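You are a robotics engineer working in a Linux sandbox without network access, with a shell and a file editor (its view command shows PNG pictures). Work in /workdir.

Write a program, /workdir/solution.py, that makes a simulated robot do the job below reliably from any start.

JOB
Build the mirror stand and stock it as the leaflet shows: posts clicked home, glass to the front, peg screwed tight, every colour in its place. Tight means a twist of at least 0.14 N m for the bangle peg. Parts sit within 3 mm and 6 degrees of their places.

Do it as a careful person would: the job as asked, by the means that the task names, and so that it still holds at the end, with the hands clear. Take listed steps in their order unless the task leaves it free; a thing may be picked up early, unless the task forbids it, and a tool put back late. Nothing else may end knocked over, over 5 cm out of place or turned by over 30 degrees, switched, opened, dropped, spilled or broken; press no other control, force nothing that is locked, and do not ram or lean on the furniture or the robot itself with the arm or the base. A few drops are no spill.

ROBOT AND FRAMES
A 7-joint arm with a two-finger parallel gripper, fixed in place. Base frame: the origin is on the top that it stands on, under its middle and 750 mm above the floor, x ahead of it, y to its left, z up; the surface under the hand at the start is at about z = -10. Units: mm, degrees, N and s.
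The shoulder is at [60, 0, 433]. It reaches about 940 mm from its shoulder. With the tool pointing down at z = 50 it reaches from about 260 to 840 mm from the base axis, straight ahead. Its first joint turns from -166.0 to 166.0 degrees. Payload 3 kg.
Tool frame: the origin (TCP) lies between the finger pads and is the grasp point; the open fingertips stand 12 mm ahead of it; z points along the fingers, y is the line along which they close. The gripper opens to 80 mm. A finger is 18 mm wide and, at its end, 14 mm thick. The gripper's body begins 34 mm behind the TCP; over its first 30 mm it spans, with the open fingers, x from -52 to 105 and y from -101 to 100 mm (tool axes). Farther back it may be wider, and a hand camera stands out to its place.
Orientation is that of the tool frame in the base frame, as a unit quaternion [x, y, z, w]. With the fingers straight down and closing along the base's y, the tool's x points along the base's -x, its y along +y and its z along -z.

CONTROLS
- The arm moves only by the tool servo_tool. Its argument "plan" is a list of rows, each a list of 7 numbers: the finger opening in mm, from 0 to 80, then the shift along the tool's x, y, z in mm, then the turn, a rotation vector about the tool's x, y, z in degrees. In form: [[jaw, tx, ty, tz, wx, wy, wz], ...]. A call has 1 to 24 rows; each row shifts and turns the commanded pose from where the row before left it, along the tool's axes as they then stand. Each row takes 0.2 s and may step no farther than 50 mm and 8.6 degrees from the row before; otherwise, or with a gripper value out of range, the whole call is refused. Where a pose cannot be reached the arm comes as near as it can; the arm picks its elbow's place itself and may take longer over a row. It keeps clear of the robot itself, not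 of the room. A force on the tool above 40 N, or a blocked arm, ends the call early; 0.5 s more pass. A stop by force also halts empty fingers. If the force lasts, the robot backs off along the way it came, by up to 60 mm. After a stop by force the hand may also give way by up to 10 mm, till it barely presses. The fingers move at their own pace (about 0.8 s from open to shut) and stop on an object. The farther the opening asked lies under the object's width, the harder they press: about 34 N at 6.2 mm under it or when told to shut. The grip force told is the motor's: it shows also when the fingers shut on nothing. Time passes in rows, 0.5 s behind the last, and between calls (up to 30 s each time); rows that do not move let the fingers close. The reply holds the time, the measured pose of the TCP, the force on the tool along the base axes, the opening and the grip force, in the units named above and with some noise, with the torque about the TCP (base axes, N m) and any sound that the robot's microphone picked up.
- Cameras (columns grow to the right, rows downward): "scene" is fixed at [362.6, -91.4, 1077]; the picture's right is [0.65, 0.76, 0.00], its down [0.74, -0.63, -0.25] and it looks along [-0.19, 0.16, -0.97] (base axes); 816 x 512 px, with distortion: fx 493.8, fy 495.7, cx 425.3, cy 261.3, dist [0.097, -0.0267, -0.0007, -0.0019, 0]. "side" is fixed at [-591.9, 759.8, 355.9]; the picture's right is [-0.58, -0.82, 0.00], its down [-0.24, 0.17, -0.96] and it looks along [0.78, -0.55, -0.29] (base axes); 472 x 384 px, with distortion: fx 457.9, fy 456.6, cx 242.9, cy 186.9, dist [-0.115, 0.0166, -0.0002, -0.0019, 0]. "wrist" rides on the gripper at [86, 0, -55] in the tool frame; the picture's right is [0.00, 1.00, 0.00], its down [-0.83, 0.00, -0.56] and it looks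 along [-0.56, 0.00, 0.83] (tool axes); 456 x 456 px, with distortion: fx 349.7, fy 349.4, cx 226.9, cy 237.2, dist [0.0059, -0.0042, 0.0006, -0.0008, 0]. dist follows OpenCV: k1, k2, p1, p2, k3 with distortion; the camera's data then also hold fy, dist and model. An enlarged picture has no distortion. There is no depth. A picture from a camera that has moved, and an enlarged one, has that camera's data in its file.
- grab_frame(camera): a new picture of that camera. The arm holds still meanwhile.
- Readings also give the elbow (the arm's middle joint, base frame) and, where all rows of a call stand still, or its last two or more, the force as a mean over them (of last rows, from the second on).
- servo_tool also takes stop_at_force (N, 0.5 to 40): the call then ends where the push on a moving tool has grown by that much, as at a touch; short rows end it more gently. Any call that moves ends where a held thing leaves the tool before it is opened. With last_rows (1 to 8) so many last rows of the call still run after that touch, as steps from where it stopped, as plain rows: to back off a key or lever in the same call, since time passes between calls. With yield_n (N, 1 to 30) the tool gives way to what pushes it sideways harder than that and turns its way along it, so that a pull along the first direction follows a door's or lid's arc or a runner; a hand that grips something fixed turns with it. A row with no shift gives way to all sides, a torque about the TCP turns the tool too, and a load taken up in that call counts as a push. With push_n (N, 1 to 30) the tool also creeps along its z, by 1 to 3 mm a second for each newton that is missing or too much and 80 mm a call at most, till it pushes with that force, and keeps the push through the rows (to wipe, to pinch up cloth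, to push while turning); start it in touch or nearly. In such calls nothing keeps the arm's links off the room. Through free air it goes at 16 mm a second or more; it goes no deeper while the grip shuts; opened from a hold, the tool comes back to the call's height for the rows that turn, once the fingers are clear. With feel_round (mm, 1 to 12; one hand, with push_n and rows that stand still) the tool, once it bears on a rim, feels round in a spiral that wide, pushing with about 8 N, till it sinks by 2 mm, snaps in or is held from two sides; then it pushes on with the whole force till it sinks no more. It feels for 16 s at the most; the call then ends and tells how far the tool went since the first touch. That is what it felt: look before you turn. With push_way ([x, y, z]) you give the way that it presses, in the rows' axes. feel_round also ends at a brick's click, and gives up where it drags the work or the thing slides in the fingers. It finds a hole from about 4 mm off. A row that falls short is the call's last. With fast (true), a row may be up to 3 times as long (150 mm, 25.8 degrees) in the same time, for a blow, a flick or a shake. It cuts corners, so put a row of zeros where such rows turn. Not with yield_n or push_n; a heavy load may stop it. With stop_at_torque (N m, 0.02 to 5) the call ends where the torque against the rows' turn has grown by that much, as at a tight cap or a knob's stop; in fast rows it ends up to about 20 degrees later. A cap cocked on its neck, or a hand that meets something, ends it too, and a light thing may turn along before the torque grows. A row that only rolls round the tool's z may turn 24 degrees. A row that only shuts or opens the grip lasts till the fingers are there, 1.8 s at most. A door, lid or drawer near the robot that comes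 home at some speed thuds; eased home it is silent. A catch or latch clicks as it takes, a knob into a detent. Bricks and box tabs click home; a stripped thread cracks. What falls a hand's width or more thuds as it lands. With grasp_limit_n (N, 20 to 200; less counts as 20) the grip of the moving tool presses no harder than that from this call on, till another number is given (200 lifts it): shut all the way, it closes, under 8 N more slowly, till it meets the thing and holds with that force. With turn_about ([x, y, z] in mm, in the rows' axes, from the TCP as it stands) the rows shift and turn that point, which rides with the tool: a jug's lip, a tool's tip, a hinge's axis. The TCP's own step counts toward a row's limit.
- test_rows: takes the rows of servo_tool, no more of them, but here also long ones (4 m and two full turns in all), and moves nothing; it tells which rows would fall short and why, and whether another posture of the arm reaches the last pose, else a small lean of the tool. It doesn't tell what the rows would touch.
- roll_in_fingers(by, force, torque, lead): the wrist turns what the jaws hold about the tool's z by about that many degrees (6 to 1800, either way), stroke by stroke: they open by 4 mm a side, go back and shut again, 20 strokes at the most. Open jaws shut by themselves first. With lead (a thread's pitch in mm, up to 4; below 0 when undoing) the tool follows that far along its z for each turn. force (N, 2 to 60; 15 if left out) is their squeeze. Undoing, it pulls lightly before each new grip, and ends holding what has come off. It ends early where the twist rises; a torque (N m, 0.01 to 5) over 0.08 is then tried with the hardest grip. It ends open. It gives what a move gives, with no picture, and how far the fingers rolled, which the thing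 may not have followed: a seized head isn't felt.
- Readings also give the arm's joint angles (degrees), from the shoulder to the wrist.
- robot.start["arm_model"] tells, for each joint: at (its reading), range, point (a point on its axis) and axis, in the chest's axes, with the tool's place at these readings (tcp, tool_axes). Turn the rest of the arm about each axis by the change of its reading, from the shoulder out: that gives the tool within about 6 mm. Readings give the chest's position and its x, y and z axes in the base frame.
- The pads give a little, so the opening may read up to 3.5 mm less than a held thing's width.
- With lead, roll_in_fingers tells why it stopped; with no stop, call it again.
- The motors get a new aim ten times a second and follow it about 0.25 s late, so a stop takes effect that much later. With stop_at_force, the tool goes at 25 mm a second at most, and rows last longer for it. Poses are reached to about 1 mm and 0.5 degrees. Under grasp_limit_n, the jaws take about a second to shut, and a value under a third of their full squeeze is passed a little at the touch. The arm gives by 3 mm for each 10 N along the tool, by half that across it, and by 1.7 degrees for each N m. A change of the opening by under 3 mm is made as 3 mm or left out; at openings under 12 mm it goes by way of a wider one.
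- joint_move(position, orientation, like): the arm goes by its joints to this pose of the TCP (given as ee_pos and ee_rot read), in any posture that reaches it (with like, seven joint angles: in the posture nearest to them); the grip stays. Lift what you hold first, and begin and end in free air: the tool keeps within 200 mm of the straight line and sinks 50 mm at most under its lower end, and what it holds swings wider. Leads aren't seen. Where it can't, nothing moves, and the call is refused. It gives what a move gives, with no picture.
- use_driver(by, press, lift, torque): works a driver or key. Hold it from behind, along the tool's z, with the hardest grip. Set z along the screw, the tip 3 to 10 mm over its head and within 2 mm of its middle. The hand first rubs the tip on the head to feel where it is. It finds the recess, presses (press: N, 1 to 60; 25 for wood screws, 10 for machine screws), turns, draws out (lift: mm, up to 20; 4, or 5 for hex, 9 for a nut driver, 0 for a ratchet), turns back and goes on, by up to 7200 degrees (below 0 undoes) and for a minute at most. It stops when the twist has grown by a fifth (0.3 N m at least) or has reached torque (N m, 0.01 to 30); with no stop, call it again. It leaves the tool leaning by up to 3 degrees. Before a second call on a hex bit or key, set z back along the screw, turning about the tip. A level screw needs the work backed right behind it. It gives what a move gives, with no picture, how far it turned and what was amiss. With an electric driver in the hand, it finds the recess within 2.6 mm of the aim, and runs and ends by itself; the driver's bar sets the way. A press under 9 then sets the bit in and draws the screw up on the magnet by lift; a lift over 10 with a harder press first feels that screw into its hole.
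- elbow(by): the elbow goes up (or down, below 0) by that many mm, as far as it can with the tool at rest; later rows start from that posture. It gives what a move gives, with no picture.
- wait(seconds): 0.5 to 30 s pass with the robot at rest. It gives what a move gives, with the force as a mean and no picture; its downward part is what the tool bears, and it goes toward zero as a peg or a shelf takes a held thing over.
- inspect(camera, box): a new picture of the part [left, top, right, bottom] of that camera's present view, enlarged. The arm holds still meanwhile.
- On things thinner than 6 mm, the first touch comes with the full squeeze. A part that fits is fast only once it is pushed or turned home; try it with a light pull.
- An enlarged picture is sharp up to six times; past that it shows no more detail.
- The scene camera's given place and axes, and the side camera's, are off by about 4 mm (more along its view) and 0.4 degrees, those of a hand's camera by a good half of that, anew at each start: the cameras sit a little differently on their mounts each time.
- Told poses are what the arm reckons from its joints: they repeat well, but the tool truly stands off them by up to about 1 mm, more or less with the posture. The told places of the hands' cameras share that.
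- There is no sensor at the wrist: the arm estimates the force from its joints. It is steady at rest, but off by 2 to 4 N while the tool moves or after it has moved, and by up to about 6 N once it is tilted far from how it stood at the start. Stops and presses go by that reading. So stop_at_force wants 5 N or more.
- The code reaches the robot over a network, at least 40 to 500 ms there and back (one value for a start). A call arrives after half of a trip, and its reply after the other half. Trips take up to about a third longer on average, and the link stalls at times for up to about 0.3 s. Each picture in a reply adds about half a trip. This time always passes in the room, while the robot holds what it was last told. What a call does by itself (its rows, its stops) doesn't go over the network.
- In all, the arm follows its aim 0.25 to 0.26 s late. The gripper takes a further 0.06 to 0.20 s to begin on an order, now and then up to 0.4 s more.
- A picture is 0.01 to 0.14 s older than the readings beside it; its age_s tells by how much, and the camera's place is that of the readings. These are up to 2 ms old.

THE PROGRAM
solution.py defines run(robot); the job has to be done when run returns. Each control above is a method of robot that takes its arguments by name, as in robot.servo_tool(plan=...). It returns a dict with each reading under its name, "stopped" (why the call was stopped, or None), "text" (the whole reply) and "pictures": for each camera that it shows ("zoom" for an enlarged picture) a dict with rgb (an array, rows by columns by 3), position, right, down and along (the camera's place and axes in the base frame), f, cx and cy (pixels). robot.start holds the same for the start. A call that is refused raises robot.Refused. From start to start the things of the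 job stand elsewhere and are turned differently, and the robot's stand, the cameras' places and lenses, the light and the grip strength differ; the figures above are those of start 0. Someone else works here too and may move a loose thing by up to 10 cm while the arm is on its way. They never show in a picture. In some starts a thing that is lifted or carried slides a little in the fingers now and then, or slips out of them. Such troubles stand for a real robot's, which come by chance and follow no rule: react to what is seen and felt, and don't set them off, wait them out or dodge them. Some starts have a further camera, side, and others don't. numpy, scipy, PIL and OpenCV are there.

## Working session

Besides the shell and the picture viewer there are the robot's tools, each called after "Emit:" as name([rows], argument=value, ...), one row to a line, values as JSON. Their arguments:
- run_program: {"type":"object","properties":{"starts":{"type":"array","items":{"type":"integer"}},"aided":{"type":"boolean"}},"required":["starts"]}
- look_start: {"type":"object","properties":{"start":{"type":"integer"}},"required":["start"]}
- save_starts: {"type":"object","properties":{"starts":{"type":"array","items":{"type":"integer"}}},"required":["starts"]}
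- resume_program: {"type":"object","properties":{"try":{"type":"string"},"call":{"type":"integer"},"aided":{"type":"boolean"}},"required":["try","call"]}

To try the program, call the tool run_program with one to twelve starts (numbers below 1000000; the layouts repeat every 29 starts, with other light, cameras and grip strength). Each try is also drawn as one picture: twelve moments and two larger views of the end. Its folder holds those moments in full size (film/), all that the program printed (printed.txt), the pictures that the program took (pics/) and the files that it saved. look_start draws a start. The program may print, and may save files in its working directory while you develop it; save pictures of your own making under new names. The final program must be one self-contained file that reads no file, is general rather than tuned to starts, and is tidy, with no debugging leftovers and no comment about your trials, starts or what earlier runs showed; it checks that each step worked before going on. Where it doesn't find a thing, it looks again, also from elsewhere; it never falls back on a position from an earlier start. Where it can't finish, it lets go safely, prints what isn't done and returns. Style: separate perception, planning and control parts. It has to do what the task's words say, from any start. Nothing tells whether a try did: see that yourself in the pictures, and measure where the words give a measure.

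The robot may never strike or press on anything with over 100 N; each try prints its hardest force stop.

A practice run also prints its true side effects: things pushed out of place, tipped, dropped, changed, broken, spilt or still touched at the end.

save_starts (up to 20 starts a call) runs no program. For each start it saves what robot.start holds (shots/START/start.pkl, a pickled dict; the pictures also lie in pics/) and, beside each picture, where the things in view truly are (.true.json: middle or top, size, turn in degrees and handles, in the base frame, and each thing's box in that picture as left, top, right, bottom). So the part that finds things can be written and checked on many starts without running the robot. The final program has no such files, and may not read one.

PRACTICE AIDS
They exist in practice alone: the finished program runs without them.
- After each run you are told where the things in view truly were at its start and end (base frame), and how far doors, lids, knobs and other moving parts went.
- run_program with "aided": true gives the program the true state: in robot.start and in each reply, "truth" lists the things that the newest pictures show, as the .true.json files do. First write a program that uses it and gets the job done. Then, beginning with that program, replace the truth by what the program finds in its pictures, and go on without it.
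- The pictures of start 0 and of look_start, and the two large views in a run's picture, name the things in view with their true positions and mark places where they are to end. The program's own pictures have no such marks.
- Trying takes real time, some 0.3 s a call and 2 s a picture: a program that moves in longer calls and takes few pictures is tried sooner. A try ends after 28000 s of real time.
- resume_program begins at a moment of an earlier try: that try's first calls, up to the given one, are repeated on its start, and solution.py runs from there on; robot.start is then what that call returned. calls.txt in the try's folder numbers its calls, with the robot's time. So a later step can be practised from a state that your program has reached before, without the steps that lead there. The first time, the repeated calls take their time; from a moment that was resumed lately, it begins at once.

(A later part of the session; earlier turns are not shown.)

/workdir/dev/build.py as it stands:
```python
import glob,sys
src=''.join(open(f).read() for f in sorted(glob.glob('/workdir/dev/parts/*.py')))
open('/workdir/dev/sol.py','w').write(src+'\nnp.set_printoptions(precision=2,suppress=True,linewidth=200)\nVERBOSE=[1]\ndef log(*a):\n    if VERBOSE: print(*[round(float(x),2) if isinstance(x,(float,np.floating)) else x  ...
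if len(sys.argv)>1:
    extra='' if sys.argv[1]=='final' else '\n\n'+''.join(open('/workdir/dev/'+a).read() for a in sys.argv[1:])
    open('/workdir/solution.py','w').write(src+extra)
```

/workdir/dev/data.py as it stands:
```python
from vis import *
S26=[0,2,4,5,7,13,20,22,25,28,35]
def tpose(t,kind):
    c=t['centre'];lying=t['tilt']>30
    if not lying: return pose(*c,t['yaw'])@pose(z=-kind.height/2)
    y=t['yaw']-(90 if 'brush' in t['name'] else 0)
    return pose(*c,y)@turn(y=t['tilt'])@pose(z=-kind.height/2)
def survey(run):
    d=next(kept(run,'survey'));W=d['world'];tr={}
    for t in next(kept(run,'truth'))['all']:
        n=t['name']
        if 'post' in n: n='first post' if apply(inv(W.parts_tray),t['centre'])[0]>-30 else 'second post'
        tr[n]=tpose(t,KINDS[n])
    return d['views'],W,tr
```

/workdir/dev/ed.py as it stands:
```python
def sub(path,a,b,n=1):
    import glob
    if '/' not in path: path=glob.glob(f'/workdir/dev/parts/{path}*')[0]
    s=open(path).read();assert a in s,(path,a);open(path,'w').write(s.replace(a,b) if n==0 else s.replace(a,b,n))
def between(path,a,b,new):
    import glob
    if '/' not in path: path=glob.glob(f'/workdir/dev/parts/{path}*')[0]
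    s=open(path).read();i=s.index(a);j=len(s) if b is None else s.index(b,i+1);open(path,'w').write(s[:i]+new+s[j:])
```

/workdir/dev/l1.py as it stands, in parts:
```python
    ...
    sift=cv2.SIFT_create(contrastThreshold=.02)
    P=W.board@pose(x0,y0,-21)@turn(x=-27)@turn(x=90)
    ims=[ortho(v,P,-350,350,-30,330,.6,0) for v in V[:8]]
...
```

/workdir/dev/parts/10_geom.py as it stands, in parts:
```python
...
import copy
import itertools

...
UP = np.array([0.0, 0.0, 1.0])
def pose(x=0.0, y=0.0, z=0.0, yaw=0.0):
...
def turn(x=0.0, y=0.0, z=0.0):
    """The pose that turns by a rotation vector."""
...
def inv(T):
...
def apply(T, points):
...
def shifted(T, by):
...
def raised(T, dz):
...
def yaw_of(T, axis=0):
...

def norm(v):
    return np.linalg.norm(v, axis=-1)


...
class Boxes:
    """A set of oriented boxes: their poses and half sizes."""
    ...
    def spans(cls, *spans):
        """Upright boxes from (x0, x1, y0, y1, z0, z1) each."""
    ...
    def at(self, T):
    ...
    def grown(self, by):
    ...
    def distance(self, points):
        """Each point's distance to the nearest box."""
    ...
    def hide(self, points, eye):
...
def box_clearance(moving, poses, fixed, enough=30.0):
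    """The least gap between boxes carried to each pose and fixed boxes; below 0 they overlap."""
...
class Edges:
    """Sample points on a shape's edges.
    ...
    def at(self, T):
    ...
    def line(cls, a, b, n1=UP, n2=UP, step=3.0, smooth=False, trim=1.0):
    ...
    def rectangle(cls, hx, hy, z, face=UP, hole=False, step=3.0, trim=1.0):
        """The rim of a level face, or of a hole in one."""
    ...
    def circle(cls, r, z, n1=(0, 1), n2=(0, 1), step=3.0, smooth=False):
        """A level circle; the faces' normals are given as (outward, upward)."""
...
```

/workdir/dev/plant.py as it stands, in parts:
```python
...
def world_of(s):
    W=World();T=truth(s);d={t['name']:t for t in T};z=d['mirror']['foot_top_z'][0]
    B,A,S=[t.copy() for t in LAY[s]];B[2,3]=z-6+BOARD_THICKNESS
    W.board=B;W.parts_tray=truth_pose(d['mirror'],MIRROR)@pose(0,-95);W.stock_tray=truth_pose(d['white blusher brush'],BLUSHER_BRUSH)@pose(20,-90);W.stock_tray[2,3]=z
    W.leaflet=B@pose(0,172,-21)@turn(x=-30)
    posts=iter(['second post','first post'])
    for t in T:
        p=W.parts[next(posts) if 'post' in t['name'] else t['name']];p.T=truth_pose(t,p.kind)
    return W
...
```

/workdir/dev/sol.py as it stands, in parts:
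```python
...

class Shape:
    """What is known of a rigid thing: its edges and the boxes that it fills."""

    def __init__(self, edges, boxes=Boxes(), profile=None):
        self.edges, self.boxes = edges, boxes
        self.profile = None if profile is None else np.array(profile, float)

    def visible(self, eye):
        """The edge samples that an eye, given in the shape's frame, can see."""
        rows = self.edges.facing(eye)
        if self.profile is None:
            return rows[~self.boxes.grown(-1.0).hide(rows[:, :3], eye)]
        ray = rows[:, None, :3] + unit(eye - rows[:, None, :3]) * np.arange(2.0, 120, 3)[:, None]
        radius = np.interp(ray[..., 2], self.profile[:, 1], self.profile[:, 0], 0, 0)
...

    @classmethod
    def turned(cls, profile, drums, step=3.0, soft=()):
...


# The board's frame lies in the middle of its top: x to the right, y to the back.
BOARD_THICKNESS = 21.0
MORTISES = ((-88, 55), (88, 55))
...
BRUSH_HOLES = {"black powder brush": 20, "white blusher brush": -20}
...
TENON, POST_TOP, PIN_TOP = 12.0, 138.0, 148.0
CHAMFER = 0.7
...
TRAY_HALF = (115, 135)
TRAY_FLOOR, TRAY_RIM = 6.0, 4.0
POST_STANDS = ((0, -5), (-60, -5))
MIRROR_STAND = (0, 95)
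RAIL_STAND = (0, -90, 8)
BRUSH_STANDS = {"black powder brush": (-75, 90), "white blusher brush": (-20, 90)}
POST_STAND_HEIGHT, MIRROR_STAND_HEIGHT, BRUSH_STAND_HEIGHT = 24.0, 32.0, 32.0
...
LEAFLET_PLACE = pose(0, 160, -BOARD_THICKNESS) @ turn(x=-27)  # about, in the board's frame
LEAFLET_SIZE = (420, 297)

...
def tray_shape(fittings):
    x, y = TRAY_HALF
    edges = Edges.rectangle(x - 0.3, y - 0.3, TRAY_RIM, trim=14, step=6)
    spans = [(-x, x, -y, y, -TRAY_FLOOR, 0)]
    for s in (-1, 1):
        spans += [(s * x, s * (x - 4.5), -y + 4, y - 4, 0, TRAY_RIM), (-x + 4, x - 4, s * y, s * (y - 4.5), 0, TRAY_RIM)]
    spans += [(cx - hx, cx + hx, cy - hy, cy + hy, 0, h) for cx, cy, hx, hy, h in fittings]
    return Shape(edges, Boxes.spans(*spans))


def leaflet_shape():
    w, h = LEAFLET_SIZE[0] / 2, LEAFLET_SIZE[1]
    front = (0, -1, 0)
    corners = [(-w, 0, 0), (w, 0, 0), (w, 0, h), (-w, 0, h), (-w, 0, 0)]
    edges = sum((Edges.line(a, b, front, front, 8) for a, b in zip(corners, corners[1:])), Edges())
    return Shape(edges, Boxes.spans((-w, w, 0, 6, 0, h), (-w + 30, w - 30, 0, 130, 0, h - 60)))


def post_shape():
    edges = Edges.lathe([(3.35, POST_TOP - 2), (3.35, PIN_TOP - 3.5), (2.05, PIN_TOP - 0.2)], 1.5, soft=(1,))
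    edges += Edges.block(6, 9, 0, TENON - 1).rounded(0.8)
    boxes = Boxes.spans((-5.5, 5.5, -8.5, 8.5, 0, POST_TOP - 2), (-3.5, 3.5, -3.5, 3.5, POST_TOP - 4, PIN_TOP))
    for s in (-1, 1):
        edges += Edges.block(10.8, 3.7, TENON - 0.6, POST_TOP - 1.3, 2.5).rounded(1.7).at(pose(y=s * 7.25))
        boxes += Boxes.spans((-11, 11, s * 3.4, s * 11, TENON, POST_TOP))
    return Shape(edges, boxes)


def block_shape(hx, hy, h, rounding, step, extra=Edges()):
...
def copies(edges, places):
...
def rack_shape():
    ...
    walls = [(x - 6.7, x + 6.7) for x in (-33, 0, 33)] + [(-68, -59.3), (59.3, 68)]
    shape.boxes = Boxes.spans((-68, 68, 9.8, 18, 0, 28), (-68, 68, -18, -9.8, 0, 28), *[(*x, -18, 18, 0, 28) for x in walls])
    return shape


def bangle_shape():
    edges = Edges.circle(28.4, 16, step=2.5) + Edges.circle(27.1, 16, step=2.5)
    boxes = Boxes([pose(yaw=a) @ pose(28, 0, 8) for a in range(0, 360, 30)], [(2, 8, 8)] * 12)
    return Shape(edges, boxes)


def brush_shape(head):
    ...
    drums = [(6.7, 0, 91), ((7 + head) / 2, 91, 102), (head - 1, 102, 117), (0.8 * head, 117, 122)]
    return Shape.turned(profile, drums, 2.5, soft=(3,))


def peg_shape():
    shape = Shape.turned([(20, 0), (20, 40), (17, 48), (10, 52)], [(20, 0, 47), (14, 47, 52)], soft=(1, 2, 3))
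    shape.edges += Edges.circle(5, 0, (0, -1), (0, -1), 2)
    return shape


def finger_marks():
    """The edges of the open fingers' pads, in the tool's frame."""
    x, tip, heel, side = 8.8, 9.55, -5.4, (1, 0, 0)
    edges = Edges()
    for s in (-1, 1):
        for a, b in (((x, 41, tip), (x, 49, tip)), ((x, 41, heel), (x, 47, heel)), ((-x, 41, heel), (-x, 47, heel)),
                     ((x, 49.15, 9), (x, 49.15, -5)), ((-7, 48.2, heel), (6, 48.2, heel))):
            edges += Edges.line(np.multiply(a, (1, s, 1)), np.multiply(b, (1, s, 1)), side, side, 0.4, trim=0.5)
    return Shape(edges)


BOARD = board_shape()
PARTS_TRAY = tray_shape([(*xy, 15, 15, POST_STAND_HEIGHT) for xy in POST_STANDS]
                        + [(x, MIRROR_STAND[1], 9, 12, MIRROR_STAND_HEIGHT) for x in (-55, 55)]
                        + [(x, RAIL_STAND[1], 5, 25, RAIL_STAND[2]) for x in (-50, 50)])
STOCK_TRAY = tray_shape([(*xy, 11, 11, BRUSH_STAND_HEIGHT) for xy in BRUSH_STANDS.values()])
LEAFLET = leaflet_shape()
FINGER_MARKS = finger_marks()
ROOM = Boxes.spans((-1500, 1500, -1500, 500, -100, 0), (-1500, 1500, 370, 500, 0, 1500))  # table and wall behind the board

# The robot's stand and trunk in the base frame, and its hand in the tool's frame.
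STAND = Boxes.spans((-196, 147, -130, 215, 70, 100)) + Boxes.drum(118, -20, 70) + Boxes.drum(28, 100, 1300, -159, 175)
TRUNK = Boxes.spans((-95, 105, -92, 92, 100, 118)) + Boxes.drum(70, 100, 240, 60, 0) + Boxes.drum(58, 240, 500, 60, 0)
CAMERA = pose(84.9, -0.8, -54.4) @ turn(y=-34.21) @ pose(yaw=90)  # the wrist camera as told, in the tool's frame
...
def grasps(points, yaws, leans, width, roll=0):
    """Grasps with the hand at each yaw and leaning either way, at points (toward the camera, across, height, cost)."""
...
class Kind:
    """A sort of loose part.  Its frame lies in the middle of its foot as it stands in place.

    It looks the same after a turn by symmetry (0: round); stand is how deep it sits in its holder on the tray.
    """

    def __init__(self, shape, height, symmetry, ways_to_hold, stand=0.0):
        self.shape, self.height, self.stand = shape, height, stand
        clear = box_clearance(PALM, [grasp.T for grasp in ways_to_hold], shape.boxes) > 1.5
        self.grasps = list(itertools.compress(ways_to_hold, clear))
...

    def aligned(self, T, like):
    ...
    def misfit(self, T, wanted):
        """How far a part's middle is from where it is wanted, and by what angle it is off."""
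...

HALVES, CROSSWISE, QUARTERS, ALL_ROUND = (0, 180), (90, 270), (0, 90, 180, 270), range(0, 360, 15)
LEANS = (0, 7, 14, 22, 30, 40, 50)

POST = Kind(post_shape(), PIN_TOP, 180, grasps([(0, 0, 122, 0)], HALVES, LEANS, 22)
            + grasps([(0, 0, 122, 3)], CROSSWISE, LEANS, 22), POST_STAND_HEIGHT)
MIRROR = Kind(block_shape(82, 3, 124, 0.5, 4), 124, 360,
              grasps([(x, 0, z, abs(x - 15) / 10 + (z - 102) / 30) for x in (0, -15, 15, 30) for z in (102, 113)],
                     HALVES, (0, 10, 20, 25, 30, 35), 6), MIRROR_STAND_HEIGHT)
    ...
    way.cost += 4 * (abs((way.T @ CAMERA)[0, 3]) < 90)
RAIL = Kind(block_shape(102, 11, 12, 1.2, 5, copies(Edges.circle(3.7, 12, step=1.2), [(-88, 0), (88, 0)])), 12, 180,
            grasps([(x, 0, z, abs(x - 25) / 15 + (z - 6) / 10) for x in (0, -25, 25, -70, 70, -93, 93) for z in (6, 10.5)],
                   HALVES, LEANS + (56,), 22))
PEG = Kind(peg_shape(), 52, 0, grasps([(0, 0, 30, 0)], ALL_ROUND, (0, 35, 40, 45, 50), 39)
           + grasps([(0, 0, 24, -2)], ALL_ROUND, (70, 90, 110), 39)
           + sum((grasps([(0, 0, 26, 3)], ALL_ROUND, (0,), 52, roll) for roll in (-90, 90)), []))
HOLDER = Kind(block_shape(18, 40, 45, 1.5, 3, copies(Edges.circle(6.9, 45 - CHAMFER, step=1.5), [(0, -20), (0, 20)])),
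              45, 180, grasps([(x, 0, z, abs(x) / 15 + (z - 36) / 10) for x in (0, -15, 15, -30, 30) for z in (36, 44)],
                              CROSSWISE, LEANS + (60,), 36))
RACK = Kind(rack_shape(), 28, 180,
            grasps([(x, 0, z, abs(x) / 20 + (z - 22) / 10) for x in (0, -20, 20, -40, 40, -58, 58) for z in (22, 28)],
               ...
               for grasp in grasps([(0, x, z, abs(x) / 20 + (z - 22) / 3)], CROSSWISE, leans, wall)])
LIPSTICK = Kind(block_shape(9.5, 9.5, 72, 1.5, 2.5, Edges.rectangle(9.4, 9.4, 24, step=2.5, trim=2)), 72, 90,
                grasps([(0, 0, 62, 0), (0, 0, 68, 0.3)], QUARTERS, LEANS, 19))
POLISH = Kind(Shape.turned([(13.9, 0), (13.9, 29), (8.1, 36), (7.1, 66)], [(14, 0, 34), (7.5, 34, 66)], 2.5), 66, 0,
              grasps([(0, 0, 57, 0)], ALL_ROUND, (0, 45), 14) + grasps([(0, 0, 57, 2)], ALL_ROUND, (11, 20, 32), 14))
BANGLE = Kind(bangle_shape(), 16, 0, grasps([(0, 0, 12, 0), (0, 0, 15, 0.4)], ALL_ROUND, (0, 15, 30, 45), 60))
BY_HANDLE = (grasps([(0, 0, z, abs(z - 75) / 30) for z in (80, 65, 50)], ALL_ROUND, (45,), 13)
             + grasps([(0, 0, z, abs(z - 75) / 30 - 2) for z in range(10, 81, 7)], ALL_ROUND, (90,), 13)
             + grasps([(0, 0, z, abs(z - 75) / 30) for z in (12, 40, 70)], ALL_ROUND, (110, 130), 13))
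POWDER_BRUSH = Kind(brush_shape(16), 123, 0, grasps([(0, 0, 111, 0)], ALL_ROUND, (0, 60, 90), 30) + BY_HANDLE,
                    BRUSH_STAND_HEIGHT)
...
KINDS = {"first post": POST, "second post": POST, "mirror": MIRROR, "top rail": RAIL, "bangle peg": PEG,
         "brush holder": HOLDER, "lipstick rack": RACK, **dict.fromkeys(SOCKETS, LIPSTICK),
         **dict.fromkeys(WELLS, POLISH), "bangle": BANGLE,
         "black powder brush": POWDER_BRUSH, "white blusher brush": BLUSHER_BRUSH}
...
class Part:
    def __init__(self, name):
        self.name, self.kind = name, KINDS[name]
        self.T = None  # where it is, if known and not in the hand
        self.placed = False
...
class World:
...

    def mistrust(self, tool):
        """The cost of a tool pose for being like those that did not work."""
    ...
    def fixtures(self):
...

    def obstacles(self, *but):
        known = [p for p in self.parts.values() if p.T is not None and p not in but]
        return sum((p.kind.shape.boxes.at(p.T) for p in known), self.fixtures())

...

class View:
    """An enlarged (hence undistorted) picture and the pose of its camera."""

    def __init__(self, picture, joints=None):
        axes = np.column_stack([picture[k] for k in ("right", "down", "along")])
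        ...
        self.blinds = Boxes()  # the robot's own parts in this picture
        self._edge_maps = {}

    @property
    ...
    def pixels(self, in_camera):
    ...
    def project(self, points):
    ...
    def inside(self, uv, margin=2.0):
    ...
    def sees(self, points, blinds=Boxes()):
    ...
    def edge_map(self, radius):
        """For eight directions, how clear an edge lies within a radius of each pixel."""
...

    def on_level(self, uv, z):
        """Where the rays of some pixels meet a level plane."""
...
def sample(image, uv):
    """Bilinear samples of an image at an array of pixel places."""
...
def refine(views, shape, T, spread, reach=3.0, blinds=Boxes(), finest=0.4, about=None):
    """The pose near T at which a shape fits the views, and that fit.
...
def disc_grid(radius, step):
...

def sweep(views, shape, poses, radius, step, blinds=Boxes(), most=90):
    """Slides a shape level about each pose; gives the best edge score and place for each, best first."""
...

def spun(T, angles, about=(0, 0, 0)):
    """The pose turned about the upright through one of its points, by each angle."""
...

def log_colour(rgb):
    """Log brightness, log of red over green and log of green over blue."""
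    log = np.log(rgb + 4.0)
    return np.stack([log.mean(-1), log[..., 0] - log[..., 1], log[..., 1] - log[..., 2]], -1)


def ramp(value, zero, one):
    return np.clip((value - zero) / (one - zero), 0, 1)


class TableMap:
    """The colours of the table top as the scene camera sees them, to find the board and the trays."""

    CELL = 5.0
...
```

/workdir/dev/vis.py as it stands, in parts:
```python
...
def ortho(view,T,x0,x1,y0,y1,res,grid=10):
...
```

View /tmp/a.png

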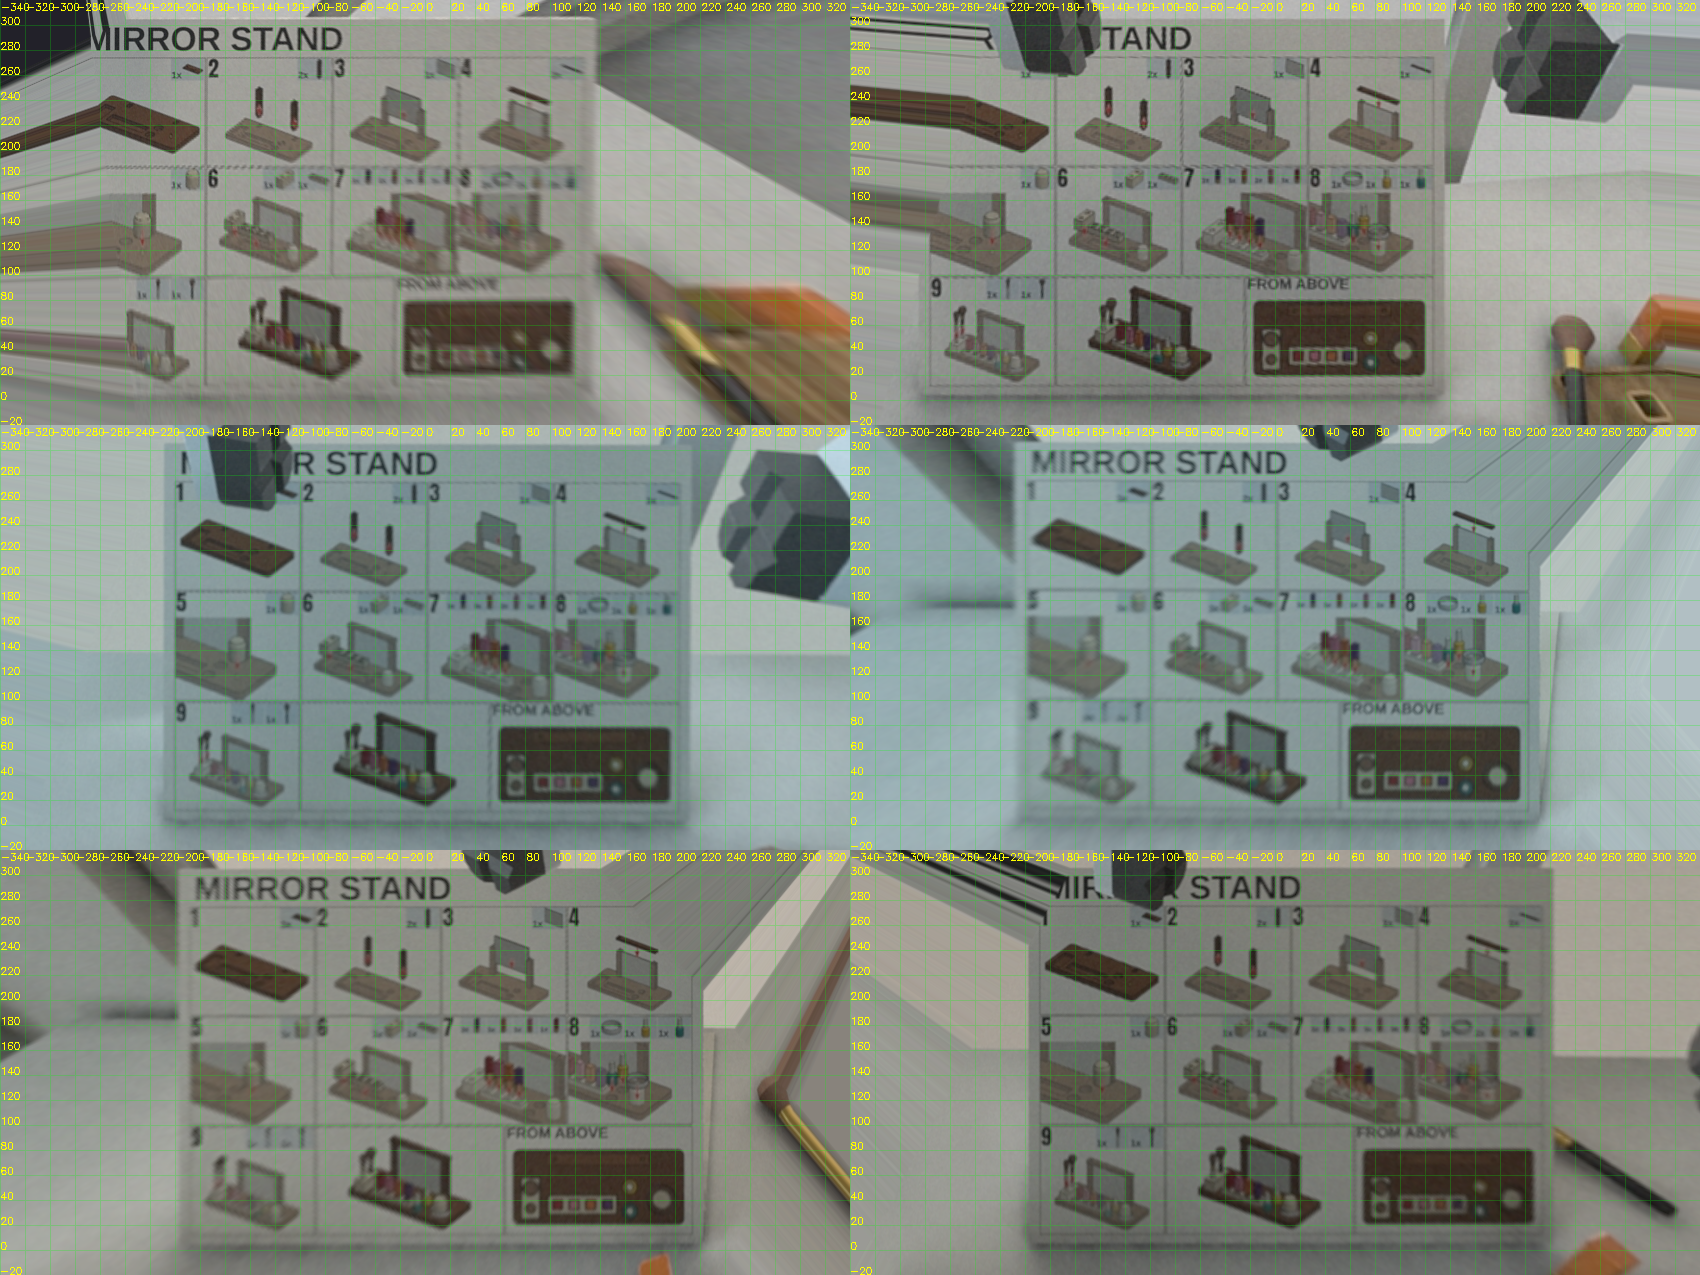

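```bash
cd /workdir/dev && python3 - <<'EOF'
from ed import *
# ---- kit
sub('20','''class Shape:
    """What is known of a rigid thing: its edges and the boxes that it fills."""

    def __init__(self, edges, boxes=Boxes(), profile=None):
        self.edges, self.boxes = edges, boxes
        self.profile = None if profile is None else np.array(profile, float)
''','''# Each colour is a stretch in the plane of log(red / green) and log(green / blue), as against
# white: its two ends and its width, then its least and greatest log brightness.
COLOURS = {
    "red": ((0.7, 0.22), (1.6, -0.2), 0.17, -3, 1), "pink": ((0.45, -0.02), (0.52, -0.22), 0.075, -0.9, 1),
    "orange": ((0.53, 0.55), (0.62, 0.95), 0.065, -1.2, 1), "purple": ((0.32, -0.3), (0.52, -0.85), 0.09, -3, -0.2),
    "teal": ((-0.2, 0.1), (-1.0, -0.03), 0.1, -3, 1), "yellow": ((0.2, 0.58), (0.22, 1.4), 0.06, -3, 1),
    "gold": ((0.33, 0.55), (0.45, 1.35), 0.08, -3, 1), "walnut": ((0.27, 0.18), (0.42, 0.45), 0.045, -3, -0.35),
    "bristle": ((0.2, 0.1), (0.28, 0.18), 0.04, -1.4, -0.15), "bamboo": ((0.2, 0.31), (0.26, 0.41), 0.04, -1.6, 0.1),
    "cream": ((0.055, 0.085), (0.12, 0.17), 0.03, -1.1, 1), "white": ((0.0, 0.0), (0.07, 0.06), 0.04, -0.7, 1),
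    "black": ((0.02, -0.03), (0.1, 0.07), 0.07, -5, -0.7)}
OWN = "own"  # stands for the colour that a part's name gives


class Shape:
    """What is known of a rigid thing: its edges, the boxes that it fills and its colours."""

    def __init__(self, edges, boxes=Boxes(), profile=None):
        self.edges, self.boxes = edges, boxes
        self.profile = None if profile is None else np.array(profile, float)
        self.heart, self.spots, self.bands, self.band_axis = edges.points.mean(0), np.zeros((0, 3)), {}, 2

    def painted(self, heart, bands, axis=2, spots=None):
        """The shape with colours that each reach up to a level along an axis; the plainest shows round its heart."""
        if spots is None:
            corners = self.boxes.corners()
            spots = np.random.default_rng(0).uniform(corners.min(0), corners.max(0), (900, 3))
            spots = spots[self.boxes.grown(-2.3).distance(spots) == 0][:60]
        self.heart, self.spots, self.bands, self.band_axis = np.array(heart, float), np.array(spots, float), bands, axis
        return self

    def colours_at(self, points, own):
        names = np.array([own if name == OWN else name for name in self.bands.values()])
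        return names[np.searchsorted(list(self.bands), points[:, self.band_axis])]
''')
sub('20','turn(x=-27)','turn(x=-30)')
sub('20','LEAFLET_SIZE = (420, 297)','LEAFLET_SIZE = (420, 302)\nLEAFLET_PANEL = (57, 194.5, 18.4, 78.4)  # the brown picture of the board from above')
between('20','def leaflet_shape','def post_shape','''def leaflet_shape():
    w, h = LEAFLET_SIZE[0] / 2, LEAFLET_SIZE[1]
    front, edges = (0, -1, 0), Edges()
    for (x0, x1, z0, z1), step in (((-w, w, 5, h), 30), (LEAFLET_PANEL, 4)):
        corners = [(x0, 0, z0), (x1, 0, z0), (x1, 0, z1), (x0, 0, z1), (x0, 0, z0)]
        edges = sum((Edges.line(a, b, front, front, step, trim=5) for a, b in zip(corners, corners[1:])), edges)
    spots = [(x, 0, z) for x in range(62, 191, 16) for z in (22, 62, 72, 108)]
    shape = Shape(edges, Boxes.spans((-w, w, 0, 6, 0, h), (-w + 30, w - 30, 0, 130, 0, h - 60)))
    return shape.painted((126, 0, 65), {80: "walnut", np.inf: "white"}, spots=spots)


''')
sub('20','''    edges = Edges.rectangle(x - 0.3, y - 0.3, TRAY_RIM, trim=14, step=6)
''','''    edges = Edges.rectangle(x - 0.3, y - 0.3, TRAY_RIM, trim=14, step=6)
    edges += Edges.rectangle(x - 4.5, y - 4.5, TRAY_RIM, hole=True, trim=14, step=12)
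''')
sub('20','''    return Shape(edges, Boxes.spans(*spans))''','''    spots = [(a * (x - 4), b * (y - 4), 0) for a in np.linspace(-1, 1, 7) for b in np.linspace(-1, 1, 7)]
    return Shape(edges, Boxes.spans(*spans)).painted((0, 0, 0), {np.inf: "bamboo"}, spots=spots)''')
sub('20','''TENON, POST_TOP))
    return Shape(edges, boxes)''','''TENON, POST_TOP))
    return Shape(edges, boxes).painted((0, 0, 74), {POST_TOP + 0.5: "walnut", np.inf: "gold"})''')
sub('20','''for x in walls])
    return shape''','''for x in walls])
    return shape.painted((0, 0, 24), CREAM)''')
sub('20','''2.5, soft=(3,))''','''2.5, soft=(3,)).painted((0, 0, 109), {71: OWN, 89: "gold", np.inf: "bristle"})''')
sub('20','''(0, -1), (0, -1), 2)
    return shape
''','''(0, -1), (0, -1), 2)
    return shape.painted((0, 0, 26), CREAM)


def holder_shape():
    holes = copies(Edges.circle(6.9, 45 - CHAMFER, step=1.5), [(0, y) for y in BRUSH_HOLES.values()])
    return block_shape(18, 40, 45, 1.5, 3, holes).painted((0, 0, 30), CREAM)


def rail_shape():
    holes = copies(Edges.circle(3.7, 12, step=1.2), [(x, 0) for x, _ in MORTISES])
    return block_shape(102, 11, 12, 1.2, 5, holes).painted((0, 0, 6), {np.inf: "walnut"})


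def mirror_shape():
    return block_shape(82, 3, 124, 0.5, 4).painted((0, 0, 62), {-2.9: "glass", np.inf: "cream"}, axis=1)


def lipstick_shape():
    shape = block_shape(9.5, 9.5, 72, 1.5, 2.5, Edges.rectangle(9.4, 9.4, 24, step=2.5, trim=2))
    return shape.painted((0, 0, 62), {24: "gold", np.inf: OWN})


def polish_shape():
    shape = Shape.turned([(13.9, 0), (13.9, 29), (8.1, 36), (7.1, 66)], [(14, 0, 33), (7.5, 33, 66)], 2.5)
    return shape.painted((0, 0, 22), {36: OWN, np.inf: "white"})
''')
sub('20','OWN = "own"  # stands for the colour that a part\'s name gives\n','OWN = "own"  # stands for the colour that a part\'s name gives\nCREAM = {np.inf: "cream"}\n')
sub('20','MIRROR = Kind(block_shape(82, 3, 124, 0.5, 4), 124, 360,','MIRROR = Kind(mirror_shape(), 124, 360, (),')
sub('20','POST = Kind(post_shape(), PIN_TOP, 180, ','POST = Kind(post_shape(), PIN_TOP, 180, (ON_SIDE, ON_BACK), ')
sub('20','RAIL = Kind(block_shape(102, 11, 12, 1.2, 5, copies(Edges.circle(3.7, 12, step=1.2), [(-88, 0), (88, 0)])), 12, 180,','RAIL = Kind(rail_shape(), 12, 180, (UPRIGHT, ON_BACK),')
sub('20','PEG = Kind(peg_shape(), 52, 0, ','PEG = Kind(peg_shape(), 52, 0, (UPRIGHT, ON_SIDE), ')
between('20','HOLDER = Kind(','RACK = Kind','''HOLDER = Kind(holder_shape(), 45, 180, (UPRIGHT, ON_SIDE, ON_BACK),
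              grasps([(x, 0, z, abs(x) / 15 + (z - 36) / 10) for x in (0, -15, 15, -30, 30) for z in (36, 44)],
                     CROSSWISE, LEANS + (60,), 36))
''')
sub('20','RACK = Kind(rack_shape(), 28, 180,','RACK = Kind(rack_shape(), 28, 180, (UPRIGHT, ON_BACK),')
sub('20','LIPSTICK = Kind(block_shape(9.5, 9.5, 72, 1.5, 2.5, Edges.rectangle(9.4, 9.4, 24, step=2.5, trim=2)), 72, 90,','LIPSTICK = Kind(lipstick_shape(), 72, 90, (UPRIGHT, ON_SIDE),')
sub('20','POLISH = Kind(Shape.turned([(13.9, 0), (13.9, 29), (8.1, 36), (7.1, 66)], [(14, 0, 34), (7.5, 34, 66)], 2.5), 66, 0,','POLISH = Kind(polish_shape(), 66, 0, (UPRIGHT, ON_SIDE),')
sub('20','BANGLE = Kind(bangle_shape(), 16, 0, ','BANGLE = Kind(bangle_shape(), 16, 0, (UPRIGHT,), ')
between('20','POWDER_BRUSH = Kind','KINDS =','''POWDER_BRUSH = Kind(brush_shape(16), 123, 0, (turn(y=84.5),),
                    grasps([(0, 0, 111, 0)], ALL_ROUND, (0, 60, 90), 30) + BY_HANDLE, BRUSH_STAND_HEIGHT)
BLUSHER_BRUSH = Kind(brush_shape(11), 123, 0, (turn(y=87),),
                     grasps([(0, 0, 111, 0)], ALL_ROUND, (0, 60, 90), 20) + BY_HANDLE, BRUSH_STAND_HEIGHT)

''')
sub('20','HALVES, CROSSWISE,','UPRIGHT, ON_SIDE, ON_BACK = pose(), turn(y=90), turn(x=90)\nHALVES, CROSSWISE,')
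sub('20','''    It looks the same after a turn by symmetry (0: round); stand is how deep it sits in its holder on the tray.
    """

    def __init__(self, shape, height, symmetry, ways_to_hold, stand=0.0):
        self.shape, self.height, self.stand = shape, height, stand
''','''    It looks the same after a turn by symmetry (0: round), comes to rest in one of the attitudes
    on a level top, and sits as deep as stand in its holder on the tray.
    """

    def __init__(self, shape, height, symmetry, attitudes, ways_to_hold, stand=0.0):
        self.shape, self.height, self.stand = shape, height, stand
        self.attitudes = [raised(A, -shape.edges.at(A).points[:, 2].min()) for A in attitudes]
''')
sub('20','''    edges = Edges.circle(28.4, 16, step=2.5) + Edges.circle(27.1, 16, step=2.5)
''','''    edges = Edges.circle(28.4, 16, step=2.5) + Edges.circle(27.1, 16, step=2.5) + Edges.circle(27.8, 0, step=18)
''')
sub('20','''        self.name, self.kind = name, KINDS[name]
''','''        self.name, self.kind, self.colour = name, KINDS[name], name.split()[0]
''')
sub('20','''    def mistrust(self, tool):''','''    def homes(self, part):
        """The poses that a part would have in the stands on the trays."""
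        if part.name in BRUSH_STANDS:
            return [self.stock_tray @ pose(*xy) for xy in BRUSH_STANDS.values()]
        places = {POST: POST_STANDS, RAIL: [RAIL_STAND], MIRROR: [(*MIRROR_STAND, 0, yaw) for yaw in HALVES]}
        return [self.parts_tray @ pose(*place) for place in places.get(part.kind, ())]

    def floor(self, points):
        """The height of the table, tray or board under each point."""
        z = np.full(len(points), self.table)
        for T, half in ((self.parts_tray, TRAY_HALF), (self.stock_tray, TRAY_HALF), (self.board, BOARD_HALF)):
            z[(abs(apply(inv(T), points)[:, :2]) < half).all(1)] = T[2, 3]
        return z

    def mistrust(self, tool):''')
sub('20','BOARD_THICKNESS = 21.0','BOARD_HALF, BOARD_THICKNESS = (170, 75), 21.0')
# ---- view
sub('30','''    def __init__(self, picture, joints=None):''','''    def __init__(self, picture, joints=None, cast=None):''')
sub('30','''        self._edge_maps = {}
''','''        self.cast = cast  # the log colour of white in this camera's wider pictures
        self._edge_maps, self._likenesses = {}, {}
''')
sub('30','''    def on_level(self''','''    @functools.cached_property
    def colour(self):
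        return log_colour(cv2.GaussianBlur(self.rgb, (0, 0), 1.0))

    @functools.cached_property
    def white(self):
        """The log colour of the table, which is the commonest among bright and nearly grey pixels."""
        colour = self.colour[::4, ::4].reshape(-1, 3)
        colour = colour[colour[:, 0] > np.percentile(colour[:, 0], 40)]
        white, radii = (np.array([4.8, 0, 0]), (0.25, 0.12, 0.08)) if self.cast is None else (self.cast, (0.06, 0.05))
        for radius in radii:
            near = norm(colour[:, 1:] - white[1:]) < radius
            if near.mean() > 0.1:
                white = np.median(colour[near], 0)
        return white

    def likeness(self, name):
        """How much each pixel looks like a colour; glass is whatever does not look like the mirror's back."""
        if name == "glass":
            return 1 - self.likeness("cream")
        if name not in self._likenesses:
            a, b, width, darkest, lightest = COLOURS[name]
            colour, along = self.colour - self.white, np.subtract(b, a)
            light, off = colour[..., 0], colour[..., 1:] - a
            off -= np.clip(off @ along / (along @ along), 0, 1)[..., None] * along
            lit = ramp(light, darkest - 0.3, darkest) * ramp(light, lightest + 0.3, lightest)
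            self._likenesses[name] = (lit / (1 + (norm(off) / (1.4 * width)) ** 6)).astype(np.float32)
        return self._likenesses[name]

    def on_level(self''')
sub('10','import itertools','import functools\nimport itertools')
between('30','def sweep(','def spun','''def colour_scores(views, shape, own, T, shifts=np.zeros((1, 3)), blinds=Boxes(), spots=None):
    """For each shift of a pose, the share of a shape's spots that show their colours."""
    spots = shape.spots if spots is None else spots
    total, count = np.zeros(len(shifts)), np.zeros(len(shifts))
    for view in views if len(spots) else ():
        eye, points = apply(inv(T), view.eye), apply(T, spots)
        names = shape.colours_at(spots + (eye - spots) * shape.boxes.front(spots, eye)[:, None], own)
        uv = view.pixels(apply(inv(view.T), points) + (shifts @ view.T[:3, :3])[:, None])
        shown = view.inside(uv) & ~blinds.hide(points, view.eye)
        for name in set(names):
            total += (sample(view.likeness(name), uv[:, names == name]) * shown[:, names == name]).sum(1)
        count += shown.sum(1)
    return total / (count + 0.15 * len(spots)) if len(spots) else np.full(len(shifts), 0.7)


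def edge_scores(views, shape, T, shifts, step, blinds=Boxes(), most=90):
    """For each shift of a pose, how well a shape's edges show to within half a step."""
    total, weight = np.zeros(len(shifts)), np.zeros(len(shifts))
    for view in views:
        rows = shape.visible(apply(inv(T), view.eye))
        rows = rows[np.linspace(0, len(rows) - 1, min(most, len(rows))).astype(int)]
        points = apply(T, rows[:, :3])
        shown = ~(blinds + view.blinds).hide(points, view.eye)
        if not shown.any():
            continue
        scale = view.f / norm(points.mean(0) - view.eye)
        along = view.project(points + rows[:, 3:6] @ T[:3, :3].T) - view.project(points)
        direction = np.rint(np.arctan2(along[:, 1], along[:, 0]) * 8 / np.pi + 4).astype(int) % 8
        length = norm(along) / max(norm(along).sum(), 1e-6)
        uv = view.pixels(apply(inv(view.T), points) + (shifts @ view.T[:3, :3])[:, None])
        counts = view.inside(uv) * shown * length
        u, v = np.moveaxis(np.clip(uv + 0.5, 0, view.size - 1).astype(int), 2, 0)
        total += (view.edge_map(min(0.5 * step * scale, 20))[direction, v, u] * counts).sum(1)
        weight += counts.sum(1)
    return total / (weight + 0.15)


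def sweep(views, shape, poses, radius, step, blinds=Boxes(), most=90):
    """Slides a shape level about each pose; gives the best edge score and place for each, best first."""
    shifts = disc_grid(radius, step)
    scores = [edge_scores(views, shape, T, shifts, step, blinds, most) for T in poses]
    return sorted(((s.max(), shifted(T, shifts[s.argmax()])) for s, T in zip(scores, poses)), key=lambda item: -item[0])


''')
between('32','\n\ndef log_colour','\n\nclass TableMap','')
sub('30','''class View:''','''def log_colour(rgb):
    """Log brightness, log of red over green and log of green over blue."""
    log = np.log(rgb + 4.0)
    return np.stack([log.mean(-1), log[..., 0] - log[..., 1], log[..., 1] - log[..., 2]], -1)


class View:''')
sub('10','def norm(v):','''def ramp(value, zero, one):
    return np.clip((value - zero) / (one - zero), 0, 1)


def norm(v):''')
EOF
cat > parts/34_finder.py <<'EOF'


SURE, LIKELY = 0.55, 0.4  # scores of a sighting


class Finder:
    """Looks for one shape in some views, by its colours and its edges."""

    STEP = 4.0

    def __init__(self, views, shape, own=None, blinds=Boxes()):
        self.views, self.shape, self.own, self.blinds = views, shape, own, blinds

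    def views_of(self, T, most=4):
        """The views that show a pose best."""
        points = apply(T, self.shape.edges.points[::5] * 0.9 + 0.1 * self.shape.heart)
        shares = np.array([view.sees(points + 2 * UP, self.blinds).mean() for view in self.views])
        worth = shares * [min(view.f / norm(points.mean(0) - view.eye), 1.5) for view in self.views]
        return [self.views[k] for k in np.argsort(-worth)[:most] if shares[k] > 0.3 and worth[k] > 0.5 * worth.max()]

    def settle(self, views, T, spread):
        """The score and the pose of the nearest fit."""
        T, fit = refine(views, self.shape, T, spread, 1.5 * self.STEP, self.blinds, 0.8)
        colour = colour_scores(views, self.shape, self.own, T, blinds=self.blinds)[0]
        free = box_clearance(self.shape.boxes, T, self.blinds)[0] > -4
        self.last = fit.score, colour
        return free * fit.score * ramp(colour, 0.05, 0.55), T

    def near(self, T, shifts, yaws, spread, tries=2):
        """The best sighting among the shifts and turns of a pose."""
        views, guesses = self.views_of(T), []
        for S in spun(T, yaws, self.shape.heart) if views else ():
            scores = (edge_scores(views, self.shape, S, shifts, self.STEP, most=60)
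                      * colour_scores(views, self.shape, self.own, S, shifts, spots=self.shape.spots[:30]) ** 0.5)
            guesses.append((scores.max(), shifted(S, shifts[scores.argmax()])))
        guesses = sorted(guesses, key=lambda guess: -guess[0])[:tries]
        sightings = [self.settle(self.views_of(S) or views, S, spread) for score, S in guesses if score > 0.15]
        return max(sightings, key=lambda sighting: sighting[0], default=(0.0, None))

    def patches(self, T, radius, floor):
        """Patches round a pose where the colour of the shape's heart shows, plainest first: a pose and shifts each."""
        shape, n = self.shape, int(radius / self.STEP)
        cells = np.stack([*np.mgrid[-n:n + 1, -n:n + 1], np.zeros((2 * n + 1,) * 2)], 2)
        shifts = self.STEP * cells.reshape(-1, 3)
        shifts[:, 2] = floor(apply(T, shape.heart) + shifts)
        if len(shape.spots):
            spots = shape.spots[np.argsort(norm(shape.spots - shape.heart))[:8]]
            shown = np.sort([colour_scores([view], shape, self.own, T, shifts, spots=spots) for view in self.views], 0)
        else:
            shown = np.sort([edge_scores([view], shape, T, shifts, self.STEP, most=30) for view in self.views], 0)
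        shown = shown[-3:].mean(0)
        hopeful = np.flatnonzero(shown > 0.1)
        shown[hopeful] *= self.blinds.distance(apply(T, shape.heart) + shifts[hopeful]) > 0
        for _ in range(5):
            peak = shown.argmax()
            if shown[peak] < 0.15:
                return
            away = norm((shifts - shifts[peak])[:, :2])
            reach = np.clip(norm(shape.edges.points - shape.heart).max(), 30, 110)
            labels = ndimage.label(((shown > 0.45 * shown[peak]) & (away < reach)).reshape(cells.shape[:2]))[0]
            patch = ndimage.binary_dilation(labels == labels.flat[peak], iterations=2).ravel()
            yield shifted(T, shifts[peak]), shifts[patch] - shifts[peak]
            shown[patch] = 0


def yaw_steps(shape, T, span):
    """Turns about the upright that are fine enough to search for a shape."""
    reach = norm((shape.edges.points - shape.heart) @ T[:2, :3].T).max()
    return np.linspace(0, span, int(1 + np.radians(span) * reach / (1.5 * Finder.STEP)), endpoint=False)


def sightings(views, world, part, centre, radius):
    """Scores and poses at which a part may be: in its stands, then at rest within a radius of a point."""
    kind = part.kind
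    finder = Finder(views, kind.shape, part.colour, world.solids(part).grown(-0.5))
    for home in world.homes(part):
        yield finder.near(home, disc_grid(4, 2), (0,), (1.5, 1.5, 0.3, 0.8, 0.8, 1.5))
    starts = [shifted(A, (centre - apply(A, kind.shape.heart)) * (1, 1, 0)) for A in kind.attitudes]
    for patches in itertools.zip_longest(*(finder.patches(T, radius, world.floor) for T in starts)):
        found = []
        for T, shifts in filter(None, patches):
            upright = T[2, 2] > 0.9
            span = (0 if kind.round else kind.turns.step) if upright else 360
            spread = (3, 3, 0.3, 0.1, 0.1, 6) if upright else (3, 3, 3, 3, 3, 6)
            found.append(finder.near(T, shifts, yaw_steps(kind.shape, T, span), spread))
            if found[-1][0] > SURE and kind is not PEG:
                break
        yield max(found, key=lambda sighting: sighting[0])


def locate(views, world, part, centre, radius):
    """The first sure sighting of a part, or else the best."""
    best = (0.0, None)
    for sighting in sightings(views, world, part, centre, radius):
        best = max(best, sighting, key=lambda item: item[0])
        if best[0] > SURE and part.kind is not MIRROR:
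            break
    return best


def locate_leaflet(views, world):
    finder = Finder(views, LEAFLET)
    found = [finder.near(T, shifts, np.arange(-15, 16, 3.0), (4, 4, 0, 0, 0, 3))
             for T, shifts in finder.patches(world.board @ LEAFLET_PLACE, 220, lambda points: 0.0)
             if apply(inv(world.board), T[:3, 3])[1] > BOARD_HALF[1]]
    return max(found, key=lambda sighting: sighting[0], default=(0.0, None))


def locate_tray(views, shape, rough, radius=66):
    return Finder(views, shape).near(rough, disc_grid(radius, Finder.STEP), np.arange(-12, 12.1, 1.2), (4, 4, 0, 0, 0, 2), 4)
EOF
python3 - <<'EOF'
from ed import *
sub('20','''    def obstacles(self, *but):
        known = [p for p in self.parts.values() if p.T is not None and p not in but]
        return sum((p.kind.shape.boxes.at(p.T) for p in known), self.fixtures())''','''    def solids(self, *but):
        """The boxes of the parts whose places are known."""
        known = [p for p in self.parts.values() if p.T is not None and p not in but]
        return sum((p.kind.shape.boxes.at(p.T) for p in known), Boxes())

    def obstacles(self, *but):
        return self.solids(*but) + self.fixtures()''')
EOF
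python3 build.py
cat > f1.py <<'EOF'
from data import *
import sys,time
for s in sys.argv[1:]:
    V,W,tr=survey(s if '.' in s else f'26.{s}');t0=time.time()
    sc,W.leaflet=locate_leaflet(V[:8],W);L=inv(W.board)@W.leaflet
    o=f'== {s} leaflet {sc:.2f} {L[:2,3]} {yaw_of(L):.1f}'
    sc,W.stock_tray=locate_tray(V[8:11],STOCK_TRAY,W.stock_tray);o+=f' stock {sc:.2f} {apply(inv(W.stock_tray),tr["white blusher brush"][:3,3])[:2]} {yaw_of(inv(W.stock_tray)@tr["white blusher brush"]):.1f}'
    sc,W.parts_tray=locate_tray(V[11:],PARTS_TRAY,W.parts_tray);print(o,f'parts {sc:.2f} {apply(inv(W.parts_tray),tr["mirror"][:3,3])[:2]} {yaw_of(inv(W.parts_tray)@tr["mirror"]):.1f} {time.time()-t0:.0f}s')
    o=''
    for n,p in W.parts.items():
        t0=time.time()
        tray=W.parts_tray if p.kind in (POST,MIRROR,RAIL,PEG) else W.stock_tray
        sc,T=locate(V,W,p,tray[:3,3],330)
        if sc>.25: p.T=T
        if T is None: o+=f' {n[:9]} NONE |';continue
        d=norm(apply(T,p.kind.middle)-apply(tr[n],p.kind.middle));a=p.kind.misfit(T,tr[n])[1]
        if tr[n][2,2]<.5: a=min(a,180-a)
        o+=f' {n[:3]+n.split()[-1][:2]} {sc:.2f}'+(f' !!{d:.1f}mm {a:.0f}d' if d>2 or a>3 else '')+(f' {time.time()-t0:.0f}s' if time.time()-t0>3 else '')+' |'
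    print(o,flush=True)
EOF
(python3 f1.py 0 2 4 > /tmp/o1 2>&1 & python3 f1.py 22 5 7 > /tmp/o2 2>&1; wait; cat /tmp/o1 /tmp/o2)
```

```text
== 0 leaflet 0.78 [-17.88 149.14] 0.6 stock 0.76 [-24.7   90.89] -0.1 parts 0.73 [-4.11 90.5 ] 0.1 3s
 firpo 0.75 | secpo 0.75 | mirmi 0.66 | topra 0.76 | banpe 0.88 | bruho 0.81 | lipra 0.87 | redli 0.70 | pinli 0.54 | orali 0.76 | purli 0.78 | teapo 0.79 | yelpo 0.77 | banba 0.76 | blabr 0.70 | whibr 0.70 |
== 2 leaflet 0.84 [  1.64 162.  ] 0.4 stock 0.71 [-20.08  89.95] -0.2 parts 0.64 [ 1.22 95.96] -0.4 3s
 firpo 0.65 | secpo 0.61 | mirmi 0.71 | topra 0.73 | banpe 0.77 | bruho 0.76 | lipra 0.84 | redli 0.74 | pinli 0.77 | orali 0.76 | purli 0.75 | teapo 0.73 | yelpo 0.75 | banba 0.72 !!3.1mm 0d | blabr 0.81 5s | whibr 0.70 |
== 4 leaflet 0.82 [-15.54 161.88] -0.6 stock 0.80 [-19.83  88.3 ] 0.2 parts 0.79 [ 1.69 90.85] 0.3 3s
 firpo 0.74 | secpo 0.79 | mirmi 0.70 !!2.2mm 0d | topra 0.79 | banpe 0.93 | bruho 0.78 | lipra 0.84 | redli 0.76 | pinli 0.79 !!2.0mm 0d | orali 0.79 | purli 0.78 !!2.1mm 2d | teapo 0.75 | yelpo 0.29 !!170.4mm 0d | banba 0.73 | blabr 0.49 !!120.1mm 84d 11s | whibr 0.34 !!431.8mm 92d 11s |
== 22 leaflet 0.81 [-73.96 133.69] -5.7 stock 0.71 [-24.65  89.88] -0.2 parts 0.73 [ 0.29 95.1 ] 0.2 3s
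 firpo 0.76 | secpo 0.73 | mirmi 0.78 | topra 0.77 | banpe 0.87 | bruho 0.81 | lipra 0.90 | redli 0.68 !!0.8mm 5d | pinli 0.79 | orali 0.59 !!0.6mm 4d | purli 0.73 | teapo 0.77 | yelpo 0.36 !!24.3mm 89d | banba 0.74 !!2.3mm 0d | blabr 0.83 5s | whibr 0.67 |
== 5 leaflet 0.78 [  1.26 162.42] 0.3 stock 0.61 [-21.93  89.25] 0.5 parts 0.65 [-2.23 95.39] -0.5 2s
 firpo 0.75 | secpo 0.72 | mirmi 0.60 | topra 0.71 | banpe 0.83 | bruho 0.67 | lipra 0.75 | redli 0.65 !!1.1mm 8d | pinli 0.67 | orali 0.61 !!1.3mm 4d | purli 0.64 | teapo 0.66 | yelpo 0.65 | banba 0.71 !!3.3mm 0d | blabr 0.72 !!3.6mm 2d 9s | whibr 0.58 !!2.2mm 2d |
== 7 leaflet 0.77 [ 12.81 151.68] 1.3 stock 0.72 [-24.8  89.4] -0.0 parts 0.70 [-4.14 94.56] -0.5 2s
 firpo 0.72 | secpo 0.73 | mirmi 0.61 | topra 0.57 !!6.6mm 1d 9s | banpe 0.87 | bruho 0.71 | lipra 0.78 | redli 0.64 !!0.5mm 10d | pinli 0.70 | orali 0.49 !!0.9mm 4d | purli 0.68 !!0.7mm 4d | teapo 0.37 !!26.7mm 92d | yelpo 0.48 !!28.5mm 84d | banba 0.69 !!2.5mm 0d | blabr 0.73 !!3.0mm 2d 5s | whibr 0.53 !!221.6mm 84d 9s |
```

```bash
cd /workdir/dev && cat > l2.py <<'EOF'
from data import *
V,W,tr=survey('26.0')
T=tr['white blusher brush']@pose(20,-90);T[2,3]=W.table+6
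P=tr['mirror']@pose(0,-95);P[2,3]=W.table+6
rows=[np.hstack([ortho(v,raised(T,4),-130,130,-150,150,.45,10) for v in V[8:11]]),np.hstack([ortho(v,raised(P,4),-130,130,-150,150,.45,10) for v in V[11:14]])]
cv2.imwrite('/tmp/a.png',np.vstack(rows))
EOF
python3 l2.py
```

```text
(no output)
```

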